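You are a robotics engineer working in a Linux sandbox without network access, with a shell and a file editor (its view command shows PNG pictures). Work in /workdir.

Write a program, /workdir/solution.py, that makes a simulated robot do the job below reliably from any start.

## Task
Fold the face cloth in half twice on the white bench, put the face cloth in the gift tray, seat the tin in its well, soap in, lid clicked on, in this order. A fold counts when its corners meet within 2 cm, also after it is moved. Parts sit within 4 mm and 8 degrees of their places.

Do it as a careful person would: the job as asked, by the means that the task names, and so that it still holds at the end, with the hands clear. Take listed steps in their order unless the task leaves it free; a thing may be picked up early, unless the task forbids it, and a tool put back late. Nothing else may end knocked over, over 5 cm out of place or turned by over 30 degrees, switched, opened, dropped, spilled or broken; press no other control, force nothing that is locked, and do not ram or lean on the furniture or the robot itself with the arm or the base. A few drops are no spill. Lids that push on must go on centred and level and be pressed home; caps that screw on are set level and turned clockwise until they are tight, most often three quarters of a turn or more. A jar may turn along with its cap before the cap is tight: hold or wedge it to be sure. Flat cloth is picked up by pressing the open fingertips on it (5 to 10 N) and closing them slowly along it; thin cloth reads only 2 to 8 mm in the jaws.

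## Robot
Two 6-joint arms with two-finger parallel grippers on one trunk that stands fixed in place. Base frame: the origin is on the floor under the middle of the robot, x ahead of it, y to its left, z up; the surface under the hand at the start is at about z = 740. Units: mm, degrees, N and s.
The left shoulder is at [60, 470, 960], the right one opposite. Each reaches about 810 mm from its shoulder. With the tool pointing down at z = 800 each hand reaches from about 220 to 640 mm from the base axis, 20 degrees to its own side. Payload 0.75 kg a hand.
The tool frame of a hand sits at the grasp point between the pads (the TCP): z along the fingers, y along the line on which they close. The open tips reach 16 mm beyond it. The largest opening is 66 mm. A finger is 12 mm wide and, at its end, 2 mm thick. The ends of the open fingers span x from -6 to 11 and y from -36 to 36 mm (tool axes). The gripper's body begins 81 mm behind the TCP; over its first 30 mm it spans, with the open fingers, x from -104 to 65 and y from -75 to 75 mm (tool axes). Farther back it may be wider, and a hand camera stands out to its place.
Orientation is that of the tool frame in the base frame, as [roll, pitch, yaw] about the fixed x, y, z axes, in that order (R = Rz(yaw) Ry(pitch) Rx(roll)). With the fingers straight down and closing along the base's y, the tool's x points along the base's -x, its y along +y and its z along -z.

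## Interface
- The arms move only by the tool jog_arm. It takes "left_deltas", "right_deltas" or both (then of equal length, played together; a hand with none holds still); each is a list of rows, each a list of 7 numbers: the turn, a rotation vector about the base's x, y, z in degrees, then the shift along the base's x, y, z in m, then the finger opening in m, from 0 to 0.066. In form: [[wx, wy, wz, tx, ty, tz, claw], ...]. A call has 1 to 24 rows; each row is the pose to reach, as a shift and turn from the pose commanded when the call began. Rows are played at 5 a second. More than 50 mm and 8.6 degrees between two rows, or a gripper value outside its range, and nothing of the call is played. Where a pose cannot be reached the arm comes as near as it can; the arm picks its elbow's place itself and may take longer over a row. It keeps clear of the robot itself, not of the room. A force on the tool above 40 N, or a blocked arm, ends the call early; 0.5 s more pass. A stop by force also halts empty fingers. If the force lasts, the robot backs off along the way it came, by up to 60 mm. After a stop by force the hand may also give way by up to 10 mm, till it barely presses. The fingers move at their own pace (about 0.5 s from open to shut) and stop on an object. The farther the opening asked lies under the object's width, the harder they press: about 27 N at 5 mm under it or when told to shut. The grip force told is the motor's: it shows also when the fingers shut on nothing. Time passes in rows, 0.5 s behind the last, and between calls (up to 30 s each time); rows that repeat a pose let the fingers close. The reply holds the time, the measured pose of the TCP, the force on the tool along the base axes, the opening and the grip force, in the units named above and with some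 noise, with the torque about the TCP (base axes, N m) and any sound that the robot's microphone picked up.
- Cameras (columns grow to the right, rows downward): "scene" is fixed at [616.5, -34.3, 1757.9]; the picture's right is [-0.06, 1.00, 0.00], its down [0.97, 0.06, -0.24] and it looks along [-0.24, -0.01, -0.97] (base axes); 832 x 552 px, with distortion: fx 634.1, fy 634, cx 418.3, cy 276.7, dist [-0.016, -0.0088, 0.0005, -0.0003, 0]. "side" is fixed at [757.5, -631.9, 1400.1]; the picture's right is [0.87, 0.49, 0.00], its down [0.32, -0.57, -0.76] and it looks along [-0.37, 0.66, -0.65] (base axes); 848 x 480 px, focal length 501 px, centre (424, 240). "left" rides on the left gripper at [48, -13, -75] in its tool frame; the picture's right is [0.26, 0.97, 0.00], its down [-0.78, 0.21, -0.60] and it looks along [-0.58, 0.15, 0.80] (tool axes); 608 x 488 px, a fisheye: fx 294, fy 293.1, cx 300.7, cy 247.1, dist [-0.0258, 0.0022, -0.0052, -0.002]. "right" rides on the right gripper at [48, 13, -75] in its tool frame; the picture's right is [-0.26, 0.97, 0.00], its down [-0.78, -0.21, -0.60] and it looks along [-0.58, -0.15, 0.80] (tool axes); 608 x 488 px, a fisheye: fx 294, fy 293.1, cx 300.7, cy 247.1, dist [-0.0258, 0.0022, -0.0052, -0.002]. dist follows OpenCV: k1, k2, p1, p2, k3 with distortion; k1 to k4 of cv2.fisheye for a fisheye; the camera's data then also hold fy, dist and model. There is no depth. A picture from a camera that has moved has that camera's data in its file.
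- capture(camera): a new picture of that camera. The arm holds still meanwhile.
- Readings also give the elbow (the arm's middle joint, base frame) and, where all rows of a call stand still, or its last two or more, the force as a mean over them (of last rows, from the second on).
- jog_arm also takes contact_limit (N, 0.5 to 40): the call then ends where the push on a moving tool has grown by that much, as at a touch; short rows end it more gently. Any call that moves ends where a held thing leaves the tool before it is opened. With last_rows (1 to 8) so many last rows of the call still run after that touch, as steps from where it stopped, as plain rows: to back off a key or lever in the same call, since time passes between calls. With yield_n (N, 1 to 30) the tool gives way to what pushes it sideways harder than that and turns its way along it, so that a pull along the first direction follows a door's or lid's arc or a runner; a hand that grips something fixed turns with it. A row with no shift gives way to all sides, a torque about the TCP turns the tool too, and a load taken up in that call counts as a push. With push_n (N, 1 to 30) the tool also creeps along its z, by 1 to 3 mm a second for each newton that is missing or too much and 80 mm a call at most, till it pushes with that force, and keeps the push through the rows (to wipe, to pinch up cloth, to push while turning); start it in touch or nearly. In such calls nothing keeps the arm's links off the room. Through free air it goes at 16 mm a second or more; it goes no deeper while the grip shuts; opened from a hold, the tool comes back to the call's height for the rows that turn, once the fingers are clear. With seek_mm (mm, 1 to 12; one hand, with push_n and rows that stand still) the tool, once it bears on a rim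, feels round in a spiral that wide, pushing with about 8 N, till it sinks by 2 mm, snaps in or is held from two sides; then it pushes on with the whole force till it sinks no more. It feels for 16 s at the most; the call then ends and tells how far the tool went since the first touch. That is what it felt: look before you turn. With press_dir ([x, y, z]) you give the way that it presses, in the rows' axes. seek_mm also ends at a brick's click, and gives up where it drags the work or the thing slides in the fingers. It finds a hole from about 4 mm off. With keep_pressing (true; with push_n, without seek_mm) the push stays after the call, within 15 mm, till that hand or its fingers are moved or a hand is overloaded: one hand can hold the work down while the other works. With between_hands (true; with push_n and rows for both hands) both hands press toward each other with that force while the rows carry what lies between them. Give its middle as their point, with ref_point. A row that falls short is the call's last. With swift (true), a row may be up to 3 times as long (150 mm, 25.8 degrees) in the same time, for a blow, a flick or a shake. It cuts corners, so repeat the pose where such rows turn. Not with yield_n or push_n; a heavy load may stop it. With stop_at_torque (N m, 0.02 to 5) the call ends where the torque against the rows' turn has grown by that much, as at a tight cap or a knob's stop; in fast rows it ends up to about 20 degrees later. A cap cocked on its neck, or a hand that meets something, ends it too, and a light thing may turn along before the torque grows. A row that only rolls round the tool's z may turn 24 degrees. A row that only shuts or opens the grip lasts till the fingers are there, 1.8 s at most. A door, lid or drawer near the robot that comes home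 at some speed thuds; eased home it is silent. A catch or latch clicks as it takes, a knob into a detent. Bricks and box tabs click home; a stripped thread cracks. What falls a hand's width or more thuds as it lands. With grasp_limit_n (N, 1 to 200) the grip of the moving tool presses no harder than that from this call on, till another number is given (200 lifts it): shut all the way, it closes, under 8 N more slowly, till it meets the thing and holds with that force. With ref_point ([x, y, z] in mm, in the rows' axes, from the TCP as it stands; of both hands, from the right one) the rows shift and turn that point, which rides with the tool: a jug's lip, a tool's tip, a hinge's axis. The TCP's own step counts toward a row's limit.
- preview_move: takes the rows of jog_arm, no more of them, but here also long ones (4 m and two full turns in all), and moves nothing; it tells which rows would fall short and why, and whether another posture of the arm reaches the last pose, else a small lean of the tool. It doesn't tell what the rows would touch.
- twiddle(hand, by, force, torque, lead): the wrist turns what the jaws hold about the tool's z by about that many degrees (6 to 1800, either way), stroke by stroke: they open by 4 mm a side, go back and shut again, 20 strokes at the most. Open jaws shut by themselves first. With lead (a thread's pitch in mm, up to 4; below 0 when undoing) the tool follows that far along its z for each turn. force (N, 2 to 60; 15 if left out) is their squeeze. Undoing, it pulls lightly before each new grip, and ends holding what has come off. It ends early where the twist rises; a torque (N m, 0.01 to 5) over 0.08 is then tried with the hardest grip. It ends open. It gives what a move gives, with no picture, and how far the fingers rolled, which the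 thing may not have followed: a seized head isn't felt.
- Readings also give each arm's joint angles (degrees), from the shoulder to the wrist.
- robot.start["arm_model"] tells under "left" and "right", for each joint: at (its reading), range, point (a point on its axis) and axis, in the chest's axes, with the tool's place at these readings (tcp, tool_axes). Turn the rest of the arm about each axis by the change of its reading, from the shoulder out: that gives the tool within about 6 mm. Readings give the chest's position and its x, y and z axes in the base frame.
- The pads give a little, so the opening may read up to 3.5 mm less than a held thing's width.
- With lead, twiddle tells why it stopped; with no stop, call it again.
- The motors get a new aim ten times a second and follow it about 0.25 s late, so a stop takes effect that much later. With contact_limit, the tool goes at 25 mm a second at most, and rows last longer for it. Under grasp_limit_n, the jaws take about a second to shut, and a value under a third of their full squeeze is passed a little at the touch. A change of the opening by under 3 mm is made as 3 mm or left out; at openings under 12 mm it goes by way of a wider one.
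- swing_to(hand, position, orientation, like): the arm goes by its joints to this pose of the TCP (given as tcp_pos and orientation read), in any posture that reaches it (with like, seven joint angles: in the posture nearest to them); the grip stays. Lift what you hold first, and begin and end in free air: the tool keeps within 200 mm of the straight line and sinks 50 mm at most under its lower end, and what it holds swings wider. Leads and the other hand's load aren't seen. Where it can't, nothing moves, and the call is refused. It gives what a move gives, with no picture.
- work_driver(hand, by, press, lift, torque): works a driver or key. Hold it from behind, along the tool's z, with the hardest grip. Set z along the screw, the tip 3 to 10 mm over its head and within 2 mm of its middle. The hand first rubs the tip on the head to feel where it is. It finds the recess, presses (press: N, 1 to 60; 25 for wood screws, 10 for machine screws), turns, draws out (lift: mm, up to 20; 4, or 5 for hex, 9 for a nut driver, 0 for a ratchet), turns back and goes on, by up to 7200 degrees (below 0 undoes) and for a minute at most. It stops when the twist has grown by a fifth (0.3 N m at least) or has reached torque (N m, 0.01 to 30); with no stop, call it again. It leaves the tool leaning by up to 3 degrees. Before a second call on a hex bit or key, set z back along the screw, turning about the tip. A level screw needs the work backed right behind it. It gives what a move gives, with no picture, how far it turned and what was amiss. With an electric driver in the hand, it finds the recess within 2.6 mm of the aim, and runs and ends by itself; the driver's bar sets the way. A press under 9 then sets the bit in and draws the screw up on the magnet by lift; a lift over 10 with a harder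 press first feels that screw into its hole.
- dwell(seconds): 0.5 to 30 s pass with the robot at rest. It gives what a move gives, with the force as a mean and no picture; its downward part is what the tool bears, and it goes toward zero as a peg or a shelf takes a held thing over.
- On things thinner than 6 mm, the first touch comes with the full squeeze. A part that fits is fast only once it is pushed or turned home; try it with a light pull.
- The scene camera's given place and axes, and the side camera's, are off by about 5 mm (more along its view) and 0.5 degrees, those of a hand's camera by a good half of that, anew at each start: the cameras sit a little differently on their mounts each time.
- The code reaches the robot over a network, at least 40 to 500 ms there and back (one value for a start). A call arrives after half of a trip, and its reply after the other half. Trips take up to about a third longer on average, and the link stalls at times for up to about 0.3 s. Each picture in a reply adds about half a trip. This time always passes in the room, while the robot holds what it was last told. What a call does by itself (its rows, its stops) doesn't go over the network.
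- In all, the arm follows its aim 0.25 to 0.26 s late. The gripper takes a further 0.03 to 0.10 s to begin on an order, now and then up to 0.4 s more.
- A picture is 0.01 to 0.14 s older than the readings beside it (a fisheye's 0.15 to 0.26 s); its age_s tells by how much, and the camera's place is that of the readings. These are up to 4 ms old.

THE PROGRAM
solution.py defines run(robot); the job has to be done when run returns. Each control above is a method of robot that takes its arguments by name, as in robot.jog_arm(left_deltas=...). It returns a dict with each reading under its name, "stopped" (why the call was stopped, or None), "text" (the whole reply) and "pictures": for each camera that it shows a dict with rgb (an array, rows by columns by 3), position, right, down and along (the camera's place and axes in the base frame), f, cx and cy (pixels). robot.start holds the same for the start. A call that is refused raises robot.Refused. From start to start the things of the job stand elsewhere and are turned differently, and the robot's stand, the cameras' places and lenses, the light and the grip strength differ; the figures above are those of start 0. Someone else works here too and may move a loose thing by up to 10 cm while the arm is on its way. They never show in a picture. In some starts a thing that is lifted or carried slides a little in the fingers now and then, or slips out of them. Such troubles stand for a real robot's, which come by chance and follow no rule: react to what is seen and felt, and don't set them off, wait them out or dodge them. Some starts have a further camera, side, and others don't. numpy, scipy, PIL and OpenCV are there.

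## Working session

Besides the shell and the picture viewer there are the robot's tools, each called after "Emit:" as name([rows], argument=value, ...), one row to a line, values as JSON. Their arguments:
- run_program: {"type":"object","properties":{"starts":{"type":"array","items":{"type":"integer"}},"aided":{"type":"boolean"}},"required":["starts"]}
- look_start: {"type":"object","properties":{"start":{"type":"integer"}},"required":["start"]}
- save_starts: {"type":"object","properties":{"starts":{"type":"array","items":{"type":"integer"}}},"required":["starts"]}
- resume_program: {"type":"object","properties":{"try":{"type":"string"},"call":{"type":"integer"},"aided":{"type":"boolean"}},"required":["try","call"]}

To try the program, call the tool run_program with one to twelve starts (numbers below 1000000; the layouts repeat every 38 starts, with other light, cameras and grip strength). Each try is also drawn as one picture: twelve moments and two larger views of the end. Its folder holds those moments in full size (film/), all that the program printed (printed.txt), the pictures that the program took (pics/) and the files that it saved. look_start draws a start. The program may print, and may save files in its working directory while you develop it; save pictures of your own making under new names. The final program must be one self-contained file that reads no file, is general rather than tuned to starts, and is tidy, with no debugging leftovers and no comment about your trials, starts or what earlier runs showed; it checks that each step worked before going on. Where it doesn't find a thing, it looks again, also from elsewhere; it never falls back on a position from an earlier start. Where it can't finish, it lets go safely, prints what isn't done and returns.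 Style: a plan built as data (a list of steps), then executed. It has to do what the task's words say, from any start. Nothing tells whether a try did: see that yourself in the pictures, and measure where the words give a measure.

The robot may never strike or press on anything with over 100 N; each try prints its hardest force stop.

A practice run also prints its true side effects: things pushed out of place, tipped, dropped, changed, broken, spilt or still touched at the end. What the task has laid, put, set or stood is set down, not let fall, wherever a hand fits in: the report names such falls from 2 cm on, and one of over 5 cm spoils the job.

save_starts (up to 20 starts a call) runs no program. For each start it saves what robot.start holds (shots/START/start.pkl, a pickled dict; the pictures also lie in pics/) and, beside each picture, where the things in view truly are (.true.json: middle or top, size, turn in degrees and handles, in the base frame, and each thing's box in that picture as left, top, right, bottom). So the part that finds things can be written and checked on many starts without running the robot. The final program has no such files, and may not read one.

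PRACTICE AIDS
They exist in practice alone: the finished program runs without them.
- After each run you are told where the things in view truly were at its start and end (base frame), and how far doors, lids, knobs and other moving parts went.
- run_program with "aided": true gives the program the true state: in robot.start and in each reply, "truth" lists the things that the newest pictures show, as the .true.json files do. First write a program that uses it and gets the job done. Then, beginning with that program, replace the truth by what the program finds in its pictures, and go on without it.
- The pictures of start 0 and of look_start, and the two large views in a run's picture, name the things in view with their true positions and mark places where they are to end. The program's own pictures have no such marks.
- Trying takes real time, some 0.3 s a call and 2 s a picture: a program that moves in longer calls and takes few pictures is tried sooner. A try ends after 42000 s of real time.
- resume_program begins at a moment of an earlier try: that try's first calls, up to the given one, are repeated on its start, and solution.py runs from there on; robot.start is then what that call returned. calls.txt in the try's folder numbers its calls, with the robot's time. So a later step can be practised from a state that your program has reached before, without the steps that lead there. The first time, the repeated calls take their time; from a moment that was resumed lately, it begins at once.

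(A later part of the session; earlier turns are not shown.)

```bash
cd /workdir; ls; wc -l src/*
```

```text
__pycache__
dev
pics
runs
shots
solution.py
src
start0
  111 src/a_base.py
  268 src/b_view.py
  113 src/c_parts.py
   84 src/d_cloth.py
  205 src/e_arm.py
  144 src/f_cal.py
  228 src/g_fold.py
  311 src/h_pack.py
   39 src/y_plan.py
 1503 total
```

View /workdir/dev/img/a.png

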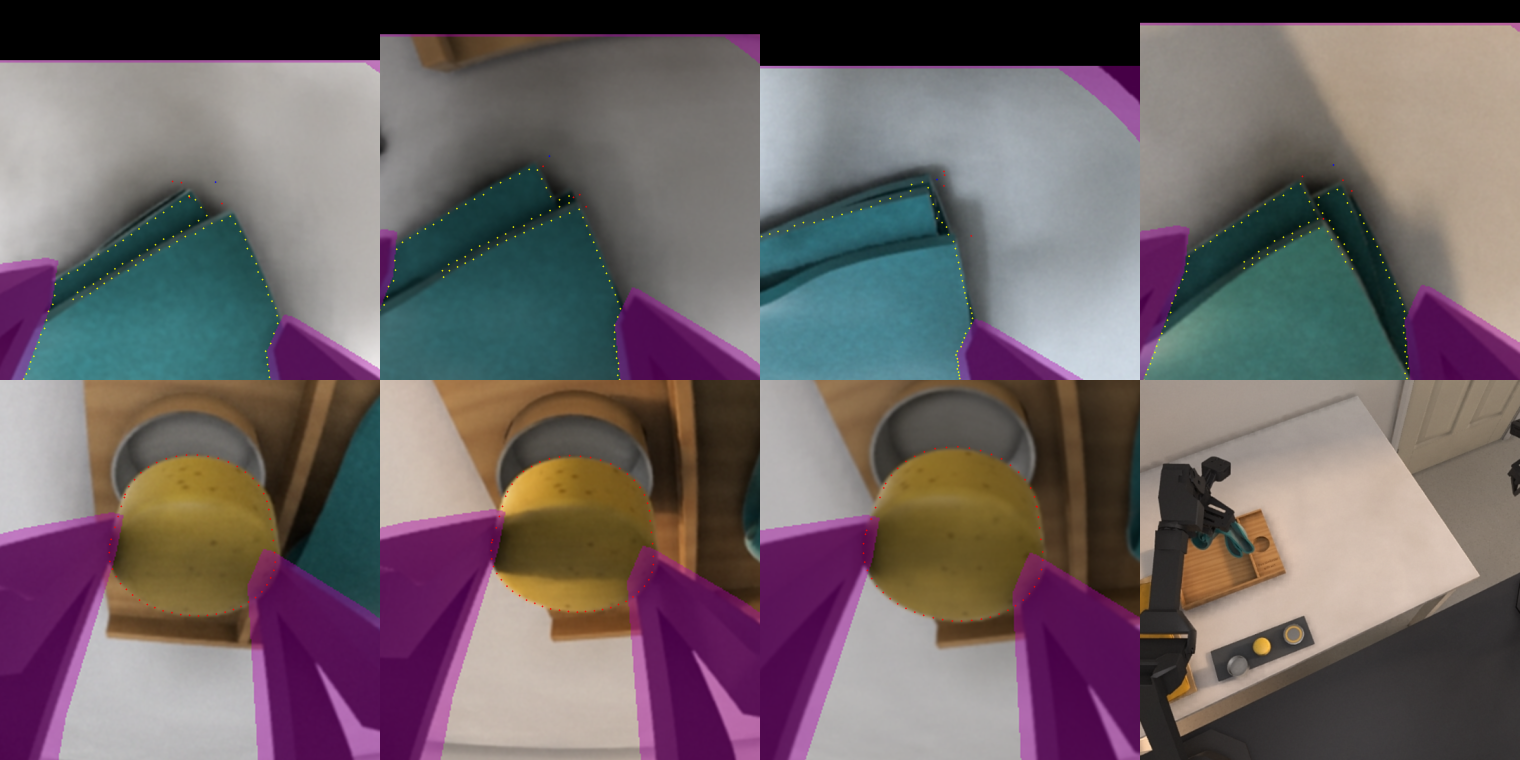

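```bash
cd /workdir; cat src/a_base.py src/b_view.py src/c_parts.py
```

```text
"""Folds a face cloth twice, lays it in a gift tray and packs a soap tin beside it.

Lengths are in mm, angles in degrees and forces in N. A pose is a 4 x 4 matrix.
The world frame is the base frame, with its height tied to the bench top.
"""
import copy
from collections import namedtuple
from contextlib import suppress

import cv2
import numpy as np

BENCH = 740.0
WORK_AREA = (170.0, 930.0, -620.0, 640.0)   # x from, x to, y from, y to
UP = np.array([0.0, 0.0, 1.0])
HANDS = ("left", "right")
SIDE = {"left": 1, "right": -1}
EDGE_SLOPE = 0.008                          # least change per pixel that counts as an edge

OPEN = 66.0
FINGERTIPS = (5.5, 0.0, 16.0)               # in the tool frame
WRIST = (0.0, 0.0, -200.0)
REACH = 584.0                               # from shoulder to wrist
PLAY = np.array([0.2, 0.58, 0.44, 0.07, 0.09, 0.12])   # by how much each joint trails its command

# The tray in its own frame: x runs toward the end with the well.
TRAY_HALF = (151.0, 111.0)
TRAY_WALL, TRAY_HEIGHT, TRAY_FLOOR = 6.0, 28.0, 5.0
DIVIDER_X, BLOCK_HEIGHT = 70.0, 15.0
WELL_X, WELL_RADIUS = 112.0, 26.6
COMPARTMENT_X = -37.5
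TIN_TOP = 33.0                              # above the bench, when seated
TIN_BORE = 24.7                             # radius
LID_RISE = 3.2                              # of the lid's top above the tin's, when clicked on
LID_RING = (18.0, 22.0)                     # radii of the gold ring on the lid


class Trouble(Exception):
    """A step did not go as meant and has to be begun anew."""


# ---------------------------------------------------------------- geometry

def unit(vector):
    vector = np.asarray(vector, float)
    return vector / np.linalg.norm(vector, axis=-1, keepdims=True)


def heading(azimuth):
    return np.array([np.cos(np.radians(azimuth)), np.sin(np.radians(azimuth)), 0.0])


def azimuth_of(vector):
    return float(np.degrees(np.arctan2(vector[1], vector[0])))


def wrapped(angle):
    return (angle + 180.0) % 360.0 - 180.0


def level(point, height):
    return np.array([point[0], point[1], height], float)


def turn(vector):
    return cv2.Rodrigues(np.radians(np.asarray(vector, float)))[0]


def turn_vector(rotation):
    skew = (rotation - rotation.T)[[2, 0, 1], [1, 2, 0]] / 2
    sine = np.linalg.norm(skew)
    return skew * np.degrees(np.arctan2(sine, (np.trace(rotation) - 1) / 2)) / max(sine, 1e-12)


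def frame(position=(0, 0, 0), rotation=np.eye(3)):
    pose = np.eye(4)
    pose[:3, :3], pose[:3, 3] = rotation, position
    return pose


def inverse(pose):
    return frame(-pose[:3, 3] @ pose[:3, :3], pose[:3, :3].T)


def place(pose, points):
    return np.asarray(points, float) @ pose[:3, :3].T + pose[:3, 3]


def nudged(pose, step, pivot=None):
    """The pose shifted by step[:3] and turned by step[3:] about the pivot or its own origin."""
    pivot, rotation = pose[:3, 3] if pivot is None else pivot, turn(step[3:])
    return frame(pivot + rotation @ (pose[:3, 3] - pivot) + step[:3], rotation @ pose[:3, :3])


def moved(pose, shift):
    return frame(pose[:3, 3] + shift, pose[:3, :3])


def step_between(start, end):
    return np.r_[end[:3, 3] - start[:3, 3], turn_vector(end[:3, :3] @ start[:3, :3].T)]


def solve(misfit, guess, spread, scale, rounds=4):
    """Robust least squares for unknowns that are expected within spread of zero."""
    x, spread = np.array(guess, float), np.asarray(spread, float)
    for _ in range(rounds):
        error = misfit(x)
        slopes = np.array([(misfit(x + dx) - error) / 1e-3 for dx in np.eye(len(x)) * 1e-3])
        weighted = slopes / (1 + (error / scale) ** 2)
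        x -= np.linalg.solve(weighted @ slopes.T + np.diag(spread ** -2.0), weighted @ error + x / spread ** 2)
    return x


# ---------------------------------------------------------------- pictures

def stated_pose(picture):
    u, _, v = np.linalg.svd(np.array([picture["right"], picture["down"], picture["along"]], float).T)
    return frame(picture["position"], u @ v)


def sample(image, pixels):
    """Image values at fractional pixels, given as an array of rows x columns x 2."""
    return cv2.remap(image, pixels.astype(np.float32), None, cv2.INTER_LINEAR, borderMode=cv2.BORDER_CONSTANT)


class Chart:
    """A grid on a level plane, for looking at a picture as from straight above."""

    def __init__(self, height, cell, area=WORK_AREA):
        self.cell, self.origin = cell, np.array([area[0], area[2], height])
        x, y = np.meshgrid(np.arange(area[0], area[1], cell), np.arange(area[2], area[3], cell))
        self.points = np.dstack([x, y, np.full_like(x, height)]).astype(float)

    @classmethod
    def around(cls, point, radius, cell):
        return cls(point[2], cell, (point[0] - radius, point[0] + radius, point[1] - radius, point[1] + radius))

    def world(self, cells):
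        cells = np.asarray(cells, float)
        return self.origin + self.cell * np.concatenate([cells, 0 * cells[..., :1]], -1)


class View:
    """A picture, its lens and the pose of the camera that took it."""

    def __init__(self, picture, pose):
        self.pose = pose
        self.focal = np.array([picture["f"], picture.get("fy", picture["f"])], float)
        self.centre = np.array([picture["cx"], picture["cy"]], float)
        self.fisheye = picture.get("model") == "fisheye"
        self.dist = np.array(picture.get("dist", [0.0] * 5), float)
        self.rgb = cv2.GaussianBlur(np.asarray(picture["rgb"], np.float32)[..., :3], (0, 0), 0.7)
        self.clear = np.zeros(self.rgb.shape[:2], np.uint8)
        self.clear[2:-2, 2:-2] = 1
        if self.fisheye:
            rows, columns = np.indices(self.clear.shape)
            self.clear[np.hypot(columns - self.centre[0], rows - self.centre[1]) > self.focal[0]] = 0
        red, green, blue = np.moveaxis((self.rgb + 6) / self.bench_colour(), 2, 0)
        self.warm = (red - blue) / (red + blue)
        self.teal = (green - red) / (green + red)
        self.yellow = (green - blue) / (green + blue)
        self.light = (red + green + blue) / 3
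        self.tone = np.sqrt(np.dstack([red, green, blue]))
        self.brown, self.gold, self.green = red - blue, green - blue, green - red
        self.shade = np.sqrt(self.light)
        self.dim = np.minimum(self.rgb.max(2), 110) / 400

    def bench_colour(self):
        colours = sample(self.rgb, self.project(Chart(BENCH, 8.0).points)).reshape(-1, 3)
        colours = colours[colours.min(1) > 0.6 * colours.max(1)]
        if len(colours) < 50:
            return np.full(3, 180.0, np.float32)
        brightness = colours.sum(1)
        return np.median(colours[brightness >= np.median(brightness)], 0) + 6

    def posed(self, pose):
        view = copy.copy(self)
        view.pose = pose
        return view

    def project(self, points):
        x, y, z = np.moveaxis((np.asarray(points, float) - self.pose[:3, 3]) @ self.pose[:3, :3], -1, 0)
        k = self.dist
        if self.fisheye:
            radius = np.hypot(x, y) + 1e-9
            angle = np.minimum(np.arctan2(radius, z), 1.4)
            a = angle ** 2
            gain = angle * (1 + a * (k[0] + a * (k[1] + a * (k[2] + a * k[3])))) / radius
            x, y = x * gain, y * gain
        else:
            x, y = x / np.maximum(z, 1.0), y / np.maximum(z, 1.0)
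            a = x * x + y * y
            b = np.minimum(a, 1.5)
            gain = 1 + b * (k[0] + b * (k[1] + b * k[4]))
            x, y = (x * gain + 2 * k[2] * x * y + k[3] * (a + 2 * x * x),
                    y * gain + 2 * k[3] * x * y + k[2] * (a + 2 * y * y))
        return np.stack([x, y], -1) * self.focal + self.centre

    def hide(self, corners):
        """Marks what the convex body with these corners covers."""
        pixels = self.project(corners[:, None] + np.linspace(0, 1, 3)[:, None, None, None] * (corners - corners[:, None]))
        cv2.fillConvexPoly(self.clear, cv2.convexHull(pixels.reshape(-1, 2).round().astype(np.int32)), 0)

    def at(self, image, points):
        pixels = self.project(points)
        return sample(image, pixels) if pixels.ndim == 3 else sample(image, pixels.reshape(1, -1, 2))[0]

    def sees(self, points):
        return self.at(self.clear, points) > 0

    def across(self, edge, offsets):
        """Pixels and normals of an edge, and the picture's slope at these offsets from it."""
        pixels = self.project(edge.points)
        along = unit(self.project(edge.points + 0.1 * edge.tangents) - pixels + 1e-12)
        normals = along[:, ::-1] * [-1, 1]
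        section = pixels[:, None] + normals[:, None] * offsets[:, None]
        profile = np.mean([sample(getattr(self, edge.channel), section + along[:, None] * k) for k in (-1.5, 0, 1.5)], 0)
        slope = np.gradient(profile, offsets, axis=1)
        if slope.ndim == 3:
            return pixels, normals, np.linalg.norm(slope, axis=2)
        return pixels, normals, edge.sign * slope if edge.sign else np.abs(slope)

    def match(self, edge, reach):
        """For each point of an edge, the strongest slope within reach: its pixel, normal and whether there is one."""
        offsets = np.arange(-reach - 1, reach + 1.1, 0.5)
        pixels, normals, slope = self.across(edge, offsets)
        inner = slope[:, 1:-1]
        peaks = inner * (inner >= slope[:, :-2]) * (inner >= slope[:, 2:])
        best = 1 + np.argmax(peaks * (1 - 0.6 * (offsets[1:-1] / (reach + 1)) ** 2), 1)
        before, top, after = (slope[np.arange(len(best)), best + k] for k in (-1, 0, 1))
        offset = offsets[best] + 0.25 * np.clip((before - after) / np.minimum(before - 2 * top + after, -1e-9), -1, 1)
        found = pixels + normals * offset[:, None]
        good = (top > EDGE_SLOPE) & (top >= np.maximum(before, after)) & (np.abs(offset) < reach)
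        return found, normals, good & (sample(self.clear, found[None])[0] > 0)


# An edge shows in one channel of a view, as a rise (sign 1) or fall (-1) toward its right, or either way (0).
Edge = namedtuple("Edge", "points tangents channel sign")
Fit = namedtuple("Fit", "pose support seen")


def line(start, end, count, channel="tone", sign=0):
    start, end = np.array(start, float), np.array(end, float)
    return Edge(np.linspace(start, end, count), np.tile(unit(end - start), (count, 1)), channel, sign)


def circle(radius, height, channel="tone", sign=0, centre=(0, 0), count=48):
    angles = np.arange(count) * 2 * np.pi / count
    out = np.stack([np.cos(angles), np.sin(angles), 0 * angles], 1)
    return Edge(out * radius + [*centre, height], np.cross(UP, out), channel, sign)


def posed_edges(view, shape, pose):
    """The shape's edges that show in the view, each in the shape's frame and in the world."""
    return [(edge, edge._replace(points=place(pose, edge.points), tangents=edge.tangents @ pose[:3, :3].T))
            for edge in shape(place(inverse(pose), view.pose[:3, 3]))]


def scan_shape(view, shape, guess, spread, start):
    """Tries many steps from the guess, and returns the one that lays the shape on the most edges."""
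    offsets, rows, motions = np.arange(-60.0, 61.0), [], []
    for edge, posed in posed_edges(view, shape, nudged(guess, start)):
        pixels, normals, slope = view.across(posed, offsets)
        free = sample(view.clear, pixels[:, None] + normals[:, None] * offsets[:, None])
        rows.append(np.maximum(slope, 0) / (np.abs(slope) + 2 * EDGE_SLOPE) * free)
        motions.append([((view.project(place(nudged(guess, start + dx), edge.points)) - pixels) * normals).sum(1) / 0.01
                        for dx in np.eye(6) * 0.01])
    table, motion = np.vstack(rows).astype(np.float32), np.hstack(motions)
    random = np.random.default_rng(0)
    steps = random.normal(size=(6000, 6)) * spread
    for blur, scatter in ((2.0, 0.3), (1.5, 0.15), (1.0, 0.07), (0.7, 0.0)):
        columns = np.clip(np.rint((steps - start) @ motion).astype(int) + 60, 0, 120)
        score = cv2.GaussianBlur(table, (13, 1), blur)[np.arange(len(table)), columns].mean(1)
        best = steps[np.argsort(0.004 * ((steps / spread) ** 2).sum(1) - score)[:60]]
        steps = np.repeat(best, 60, 0) + random.normal(size=(3600, 6)) * spread * scatter
    return best[0]


def fit_shape(views, shape, guess, spread, reaches, pivot=None, start=(0,) * 6):
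    """Moves a shape's edges onto those in the views, searching less widely each round.

    shape(eye) lists the edges that show from an eye in the shape's frame. In the result, support is
    the share of the points in sight that lie on an edge, and seen is the share that is in sight.
    """
    x = np.array(start, float)
    for reach in reaches:
        pose, matches, in_sight, total = nudged(guess, x, pivot), [], 0, 0
        for view in views:
            parts = []
            for edge, posed in posed_edges(view, shape, pose):
                found, normals, good = view.match(posed, reach)
                visible = view.sees(posed.points)
                parts.append(np.hstack([edge.points, found, normals])[good & visible])
                in_sight, total = in_sight + visible.sum(), total + len(visible)
            matches.append((view, *np.hsplit(np.vstack(parts), [3, 5])))

        def misfit(step):
            trial = nudged(guess, step, pivot)
            return np.concatenate([((view.project(place(trial, points)) - found) * normals).sum(1)
                                   for view, points, found, normals in matches])

        x = solve(misfit, x, spread, max(reach / 5, 0.6), rounds=3)
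    return Fit(nudged(guess, x, pivot), np.sum(np.abs(misfit(x)) < 0.8) / max(in_sight, 1), in_sight / total)


# ---------------------------------------------------------------- the fingers

def finger_edges(_eye):
    """The outline of the fully open fingers as a hand camera sees it, in the tool frame."""
    outline = (((14.61, 13.85, -14), (9.12, 1.72, 13.6), 20), ((6.67, -0.2, 16), (0.26, -0.2, 16), 5),
               ((-1.99, 0, 13.6), (-14.09, 3.07, -24), 24))
    return [line(*(np.add([start, end], [0, OPEN / 2, 0]) * [1, side, 1]), count, "dim", side)
            for side in (-1, 1) for start, end, count in outline]


def finger_bodies(opening):
    """Corners of convex bodies that hold the fingers and their knuckles, in the tool frame."""
    blade = [(10, -1.2, 17), (-2.5, -1.2, 17), (10, 2, 17), (-2.5, 2, 17), (22, -1.2, -45), (-24, 3, -45),
             (23, 30, -45), (-24, 30, -45)]
    knuckle = [(21, -1.2, -29), (21, 26, -29), (-24, 3, -45), (-24, 40, -40), (24, -1.2, -70), (24, 45, -70),
               (-40, 3, -70), (-40, 60, -70)]
    return [(np.array(body) + [0, opening / 2, 0]) * [1, side, 1] for body in (blade, knuckle) for side in (-1, 1)]


# ---------------------------------------------------------------- the tray

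def tray_outline(eye):
    """The edges between tray and bench, anticlockwise."""
    x, y = TRAY_HALF
    right, left = (0 if side * eye[1] > y else TRAY_HEIGHT for side in (-1, 1))
    closed, low = 0 if eye[0] < -x else TRAY_HEIGHT, 0 if eye[0] > x else BLOCK_HEIGHT
    sides = (((5 - x, -y, right), (x - 5, -y, right), 48), ((x, 12 - y, low), (x, y - 12, low), 34),
             ((x - 5, y, left), (5 - x, y, left), 48), ((-x, y - 5, closed), (-x, 5 - y, closed), 34))
    return [line(*side, "brown", -1) for side in sides]


def tray_edges(eye):
    x, y, top = TRAY_HALF[0] - TRAY_WALL, TRAY_HALF[1] - TRAY_WALL, TRAY_HEIGHT
    edges = tray_outline(eye) + [circle(WELL_RADIUS, BLOCK_HEIGHT, centre=(WELL_X, 0))]
    edges += [line((at, 5 - y, top), (at, y - 5, top), 30) for at in (-x, DIVIDER_X, DIVIDER_X + TRAY_WALL)]
    for side in (-y, y):
        edges += [line((5 - x, side, top), (DIVIDER_X - 5, side, top), 30), line((82, side, top), (x, side, top), 10)]
    return edges


def search_tray(view, yaws):
    """The place and turn of the wooden rectangle that has bare bench round it."""
    chart = Chart(BENCH + TRAY_HEIGHT / 2, 5.0)
    wood = (view.warm > 0.17) & (view.yellow < 0.33)
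    evidence = np.where(wood, 1.0, np.where(view.light > 0.5, -1.0, 0.0)).astype(np.float32) * view.clear
    evidence = view.at(evidence, chart.points)
    grid = Chart.around(np.zeros(3), 220, chart.cell).points
    best = (0.3, None)
    for yaw in yaws:
        beyond = (np.abs(grid @ turn(UP * yaw))[..., :2] - TRAY_HALF).max(2)
        kernel = np.select([beyond < -40, beyond < 0, beyond < 25], [0.3, 1.0, -1.0]).astype(np.float32)
        score = cv2.filter2D(evidence, -1, kernel / np.abs(kernel).sum(), borderType=cv2.BORDER_CONSTANT)
        _, peak, _, cell = cv2.minMaxLoc(score)
        if peak > best[0]:
            best = (peak, frame(level(chart.world(cell), BENCH), turn(UP * yaw)))
    return best[1]


def fit_tray(views, guess, spread, pivot=None):
    outline = fit_shape(views, tray_outline, guess, spread, (20, 12, 6, 4), pivot)
    start = step_between(*(pose @ frame(place(inverse(guess), guess[:3, 3] if pivot is None else pivot))
                           for pose in (guess, outline.pose)))
    return fit_shape(views, tray_edges, guess, spread, (4, 3, 2), pivot, start)


def find_tray(view, spread, yaw=None):
    """The tray's pose from one view, or None. yaw is its turn where that is roughly known."""
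    rough = search_tray(view, range(0, 180, 4) if yaw is None else yaw + np.arange(-32, 33, 4))
    if rough is None:
        return None
    flips = (0, 180) if yaw is None else (0,)
    fit = max((fit_tray([view], rough @ frame(rotation=turn(UP * flip)), spread) for flip in flips),
              key=lambda each: each.support)
    return fit if fit.support > 0.55 and fit.seen > 0.4 else None


# ---------------------------------------------------------------- the round parts

def drum_outline(eye, radius, height, rounding, channel, sign):
    """The silhouette of an upright drum with rounded edges whose top centre is the origin."""
    ring = circle(radius - rounding, 0, channel, sign)
    out, sight = unit(ring.points), unit(eye - ring.points + UP * height / 2)
    facing = (out * sight).sum(1, keepdims=True)
    normals = unit(out * np.abs(sight[:, 2:]) - UP * facing)
    points = ring.points - UP * np.where(facing > 0, height - rounding, rounding) + rounding * normals
    edges = [ring._replace(points=points)]
    if np.hypot(*eye[:2]) > 1.5 * radius:
        for side in (-1, 1):
            foot = radius * heading(azimuth_of(eye) + side * np.degrees(np.arccos(radius / np.hypot(*eye[:2]))))
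            edges.append(line(*[foot - UP * rounding, foot - UP * (height - rounding)][::-side], 5, channel, sign))
    return edges


def tin_edges(eye):
    return [circle(TIN_BORE, 0, "shade", 1, count=72)] + drum_outline(eye, TIN.radius, TIN.height, 0.3, "tone", 0)


def rim_edges(_eye):
    """The tin in its well mirrors the wood, so only its rim shows."""
    return [circle(TIN_BORE, 0, "shade", 1, count=90), circle(TIN.radius, 0, "brown", 1, count=90)]


def well_edges(_eye):
    return [circle(WELL_RADIUS, 0, count=90)]


def soap_edges(eye):
    return drum_outline(eye, SOAP.radius, SOAP.height, 3.0, "gold", -1)


def lid_edges(eye):
    ring = [circle(LID_RING[0], 0, "gold", 1), circle(LID_RING[1], 0, "gold", -1)]
    return ring + drum_outline(eye, LID.radius, LID.height, 0.5, "tone", 0)


def band(cell, inner, outer):
    """A kernel that averages over a ring, and the outward direction in each of its cells."""
    x, y = np.meshgrid(*[np.arange(-int(40 / cell), int(40 / cell) + 1) * cell] * 2)
    ring = ((np.hypot(x, y) >= inner) & (np.hypot(x, y) <= outer)).astype(np.float32)
    return ring / ring.sum(), np.arctan2(y, x).astype(np.float32)


def ring_mean(image, cell, inner, outer):
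    return cv2.filter2D(image.astype(np.float32), -1, band(cell, inner, outer)[0])


def soap_evidence(view, chart):
    gold = np.clip((view.at(view.yellow * view.clear, chart.points) - 0.19) / 0.07, 0, 1)
    return ring_mean(gold, chart.cell, 0, 18) - ring_mean(gold, chart.cell, 28, 36)


def lid_evidence(view, chart):
    yellow = view.at(view.yellow * view.clear, chart.points)
    ridge = cv2.morphologyEx(yellow, cv2.MORPH_TOPHAT, np.ones((int(10 / chart.cell) | 1,) * 2))
    gold = np.clip(ridge / 0.05 - 0.2, 0, 1)
    not_metal = ring_mean(yellow > 0.22, chart.cell, 0, 13) + ring_mean(view.at(view.light, chart.points) < 0.4, chart.cell, 0, 22)
    return 1.3 * (ring_mean(gold, chart.cell, 18, 22) - ring_mean(gold, chart.cell, 0, 14) - not_metal
                  - 0.5 * ring_mean(gold, chart.cell, 25, 27))


def tin_evidence(view, chart):
    shade, clear = view.at(view.shade, chart.points), cv2.erode(view.at(view.clear, chart.points), np.ones((5, 5)))
    slope_y, slope_x = np.gradient(cv2.GaussianBlur(shade, (0, 0), 0.8), chart.cell)
    size = (slope_x ** 2 + slope_y ** 2 + 0.006 ** 2) / np.maximum(clear, 1e-6)
    kernel, outward = band(chart.cell, TIN.radius - 3, TIN.radius + 1)
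    round_edge = (cv2.filter2D(((slope_x ** 2 - slope_y ** 2) / size).astype(np.float32), -1, kernel * np.cos(2 * outward))
                  + cv2.filter2D((2 * slope_x * slope_y / size).astype(np.float32), -1, kernel * np.sin(2 * outward)))
    not_metal = (view.at(view.yellow, chart.points) > 0.08) | (view.at(view.teal, chart.points) > 0.2) | (shade < 0.55)
    return 1.3 * round_edge - 2 * ring_mean(not_metal, chart.cell, 0, 22)


# A part's frame lies at the middle of its top. The fingertips take it at depth below that, and tilt is what is
# allowed for in pictures. It goes into or onto a mouth that lies this high above the bench and has these edges.
Part = namedtuple("Part", "name radius height depth squeeze tilt evidence edges mouth mouth_edges")
TIN = Part("tin", 26.0, 28.0, 12.0, 14.0, 7.0, tin_evidence, tin_edges, BLOCK_HEIGHT, well_edges)
SOAP = Part("soap", 22.0, 24.0, 9.0, 12.0, 0.01, soap_evidence, soap_edges, TIN_TOP, rim_edges)
LID = Part("lid", 28.0, 13.0, 9.5, 18.0, 7.0, lid_evidence, lid_edges, TIN_TOP, rim_edges)


def spots(view, part, chart, most=3, apart=12):
    """The likeliest places of a part's top, best first."""
    evidence, found = part.evidence(view, chart), []
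    while len(found) < most:
        _, peak, _, cell = cv2.minMaxLoc(evidence)
        if peak < 0.25:
            break
        found.append(chart.world(cell))
        cv2.circle(evidence, cell, int(apart / chart.cell), 0, -1)
    return found


def fit_part(view, part, guess, doubt=1.0):
    step, spread = np.zeros(6), doubt * np.array([3, 3, 2.5, part.tilt, part.tilt, 0.01])
    for _ in range(2):
        step = scan_shape(view, part.edges, guess, spread, step)
    return fit_shape([view], part.edges, guess, spread, (3, 2, 2), start=step)


def find_part(view, part, near, radius):
    """The best fit of a part that stands about upright within radius of a point, or None."""
    fits = [fit_part(view, part, frame(spot)) for spot in spots(view, part, Chart.around(near, radius + 40, 1.0))]
    fit = max((each for each in fits if each.seen > 0.6), key=lambda each: each.support, default=None)
    return fit if fit and fit.support > 0.5 else None


def tilt_of(pose):
    return float(np.degrees(np.arccos(np.clip(pose[2, 2], -1, 1))))
```

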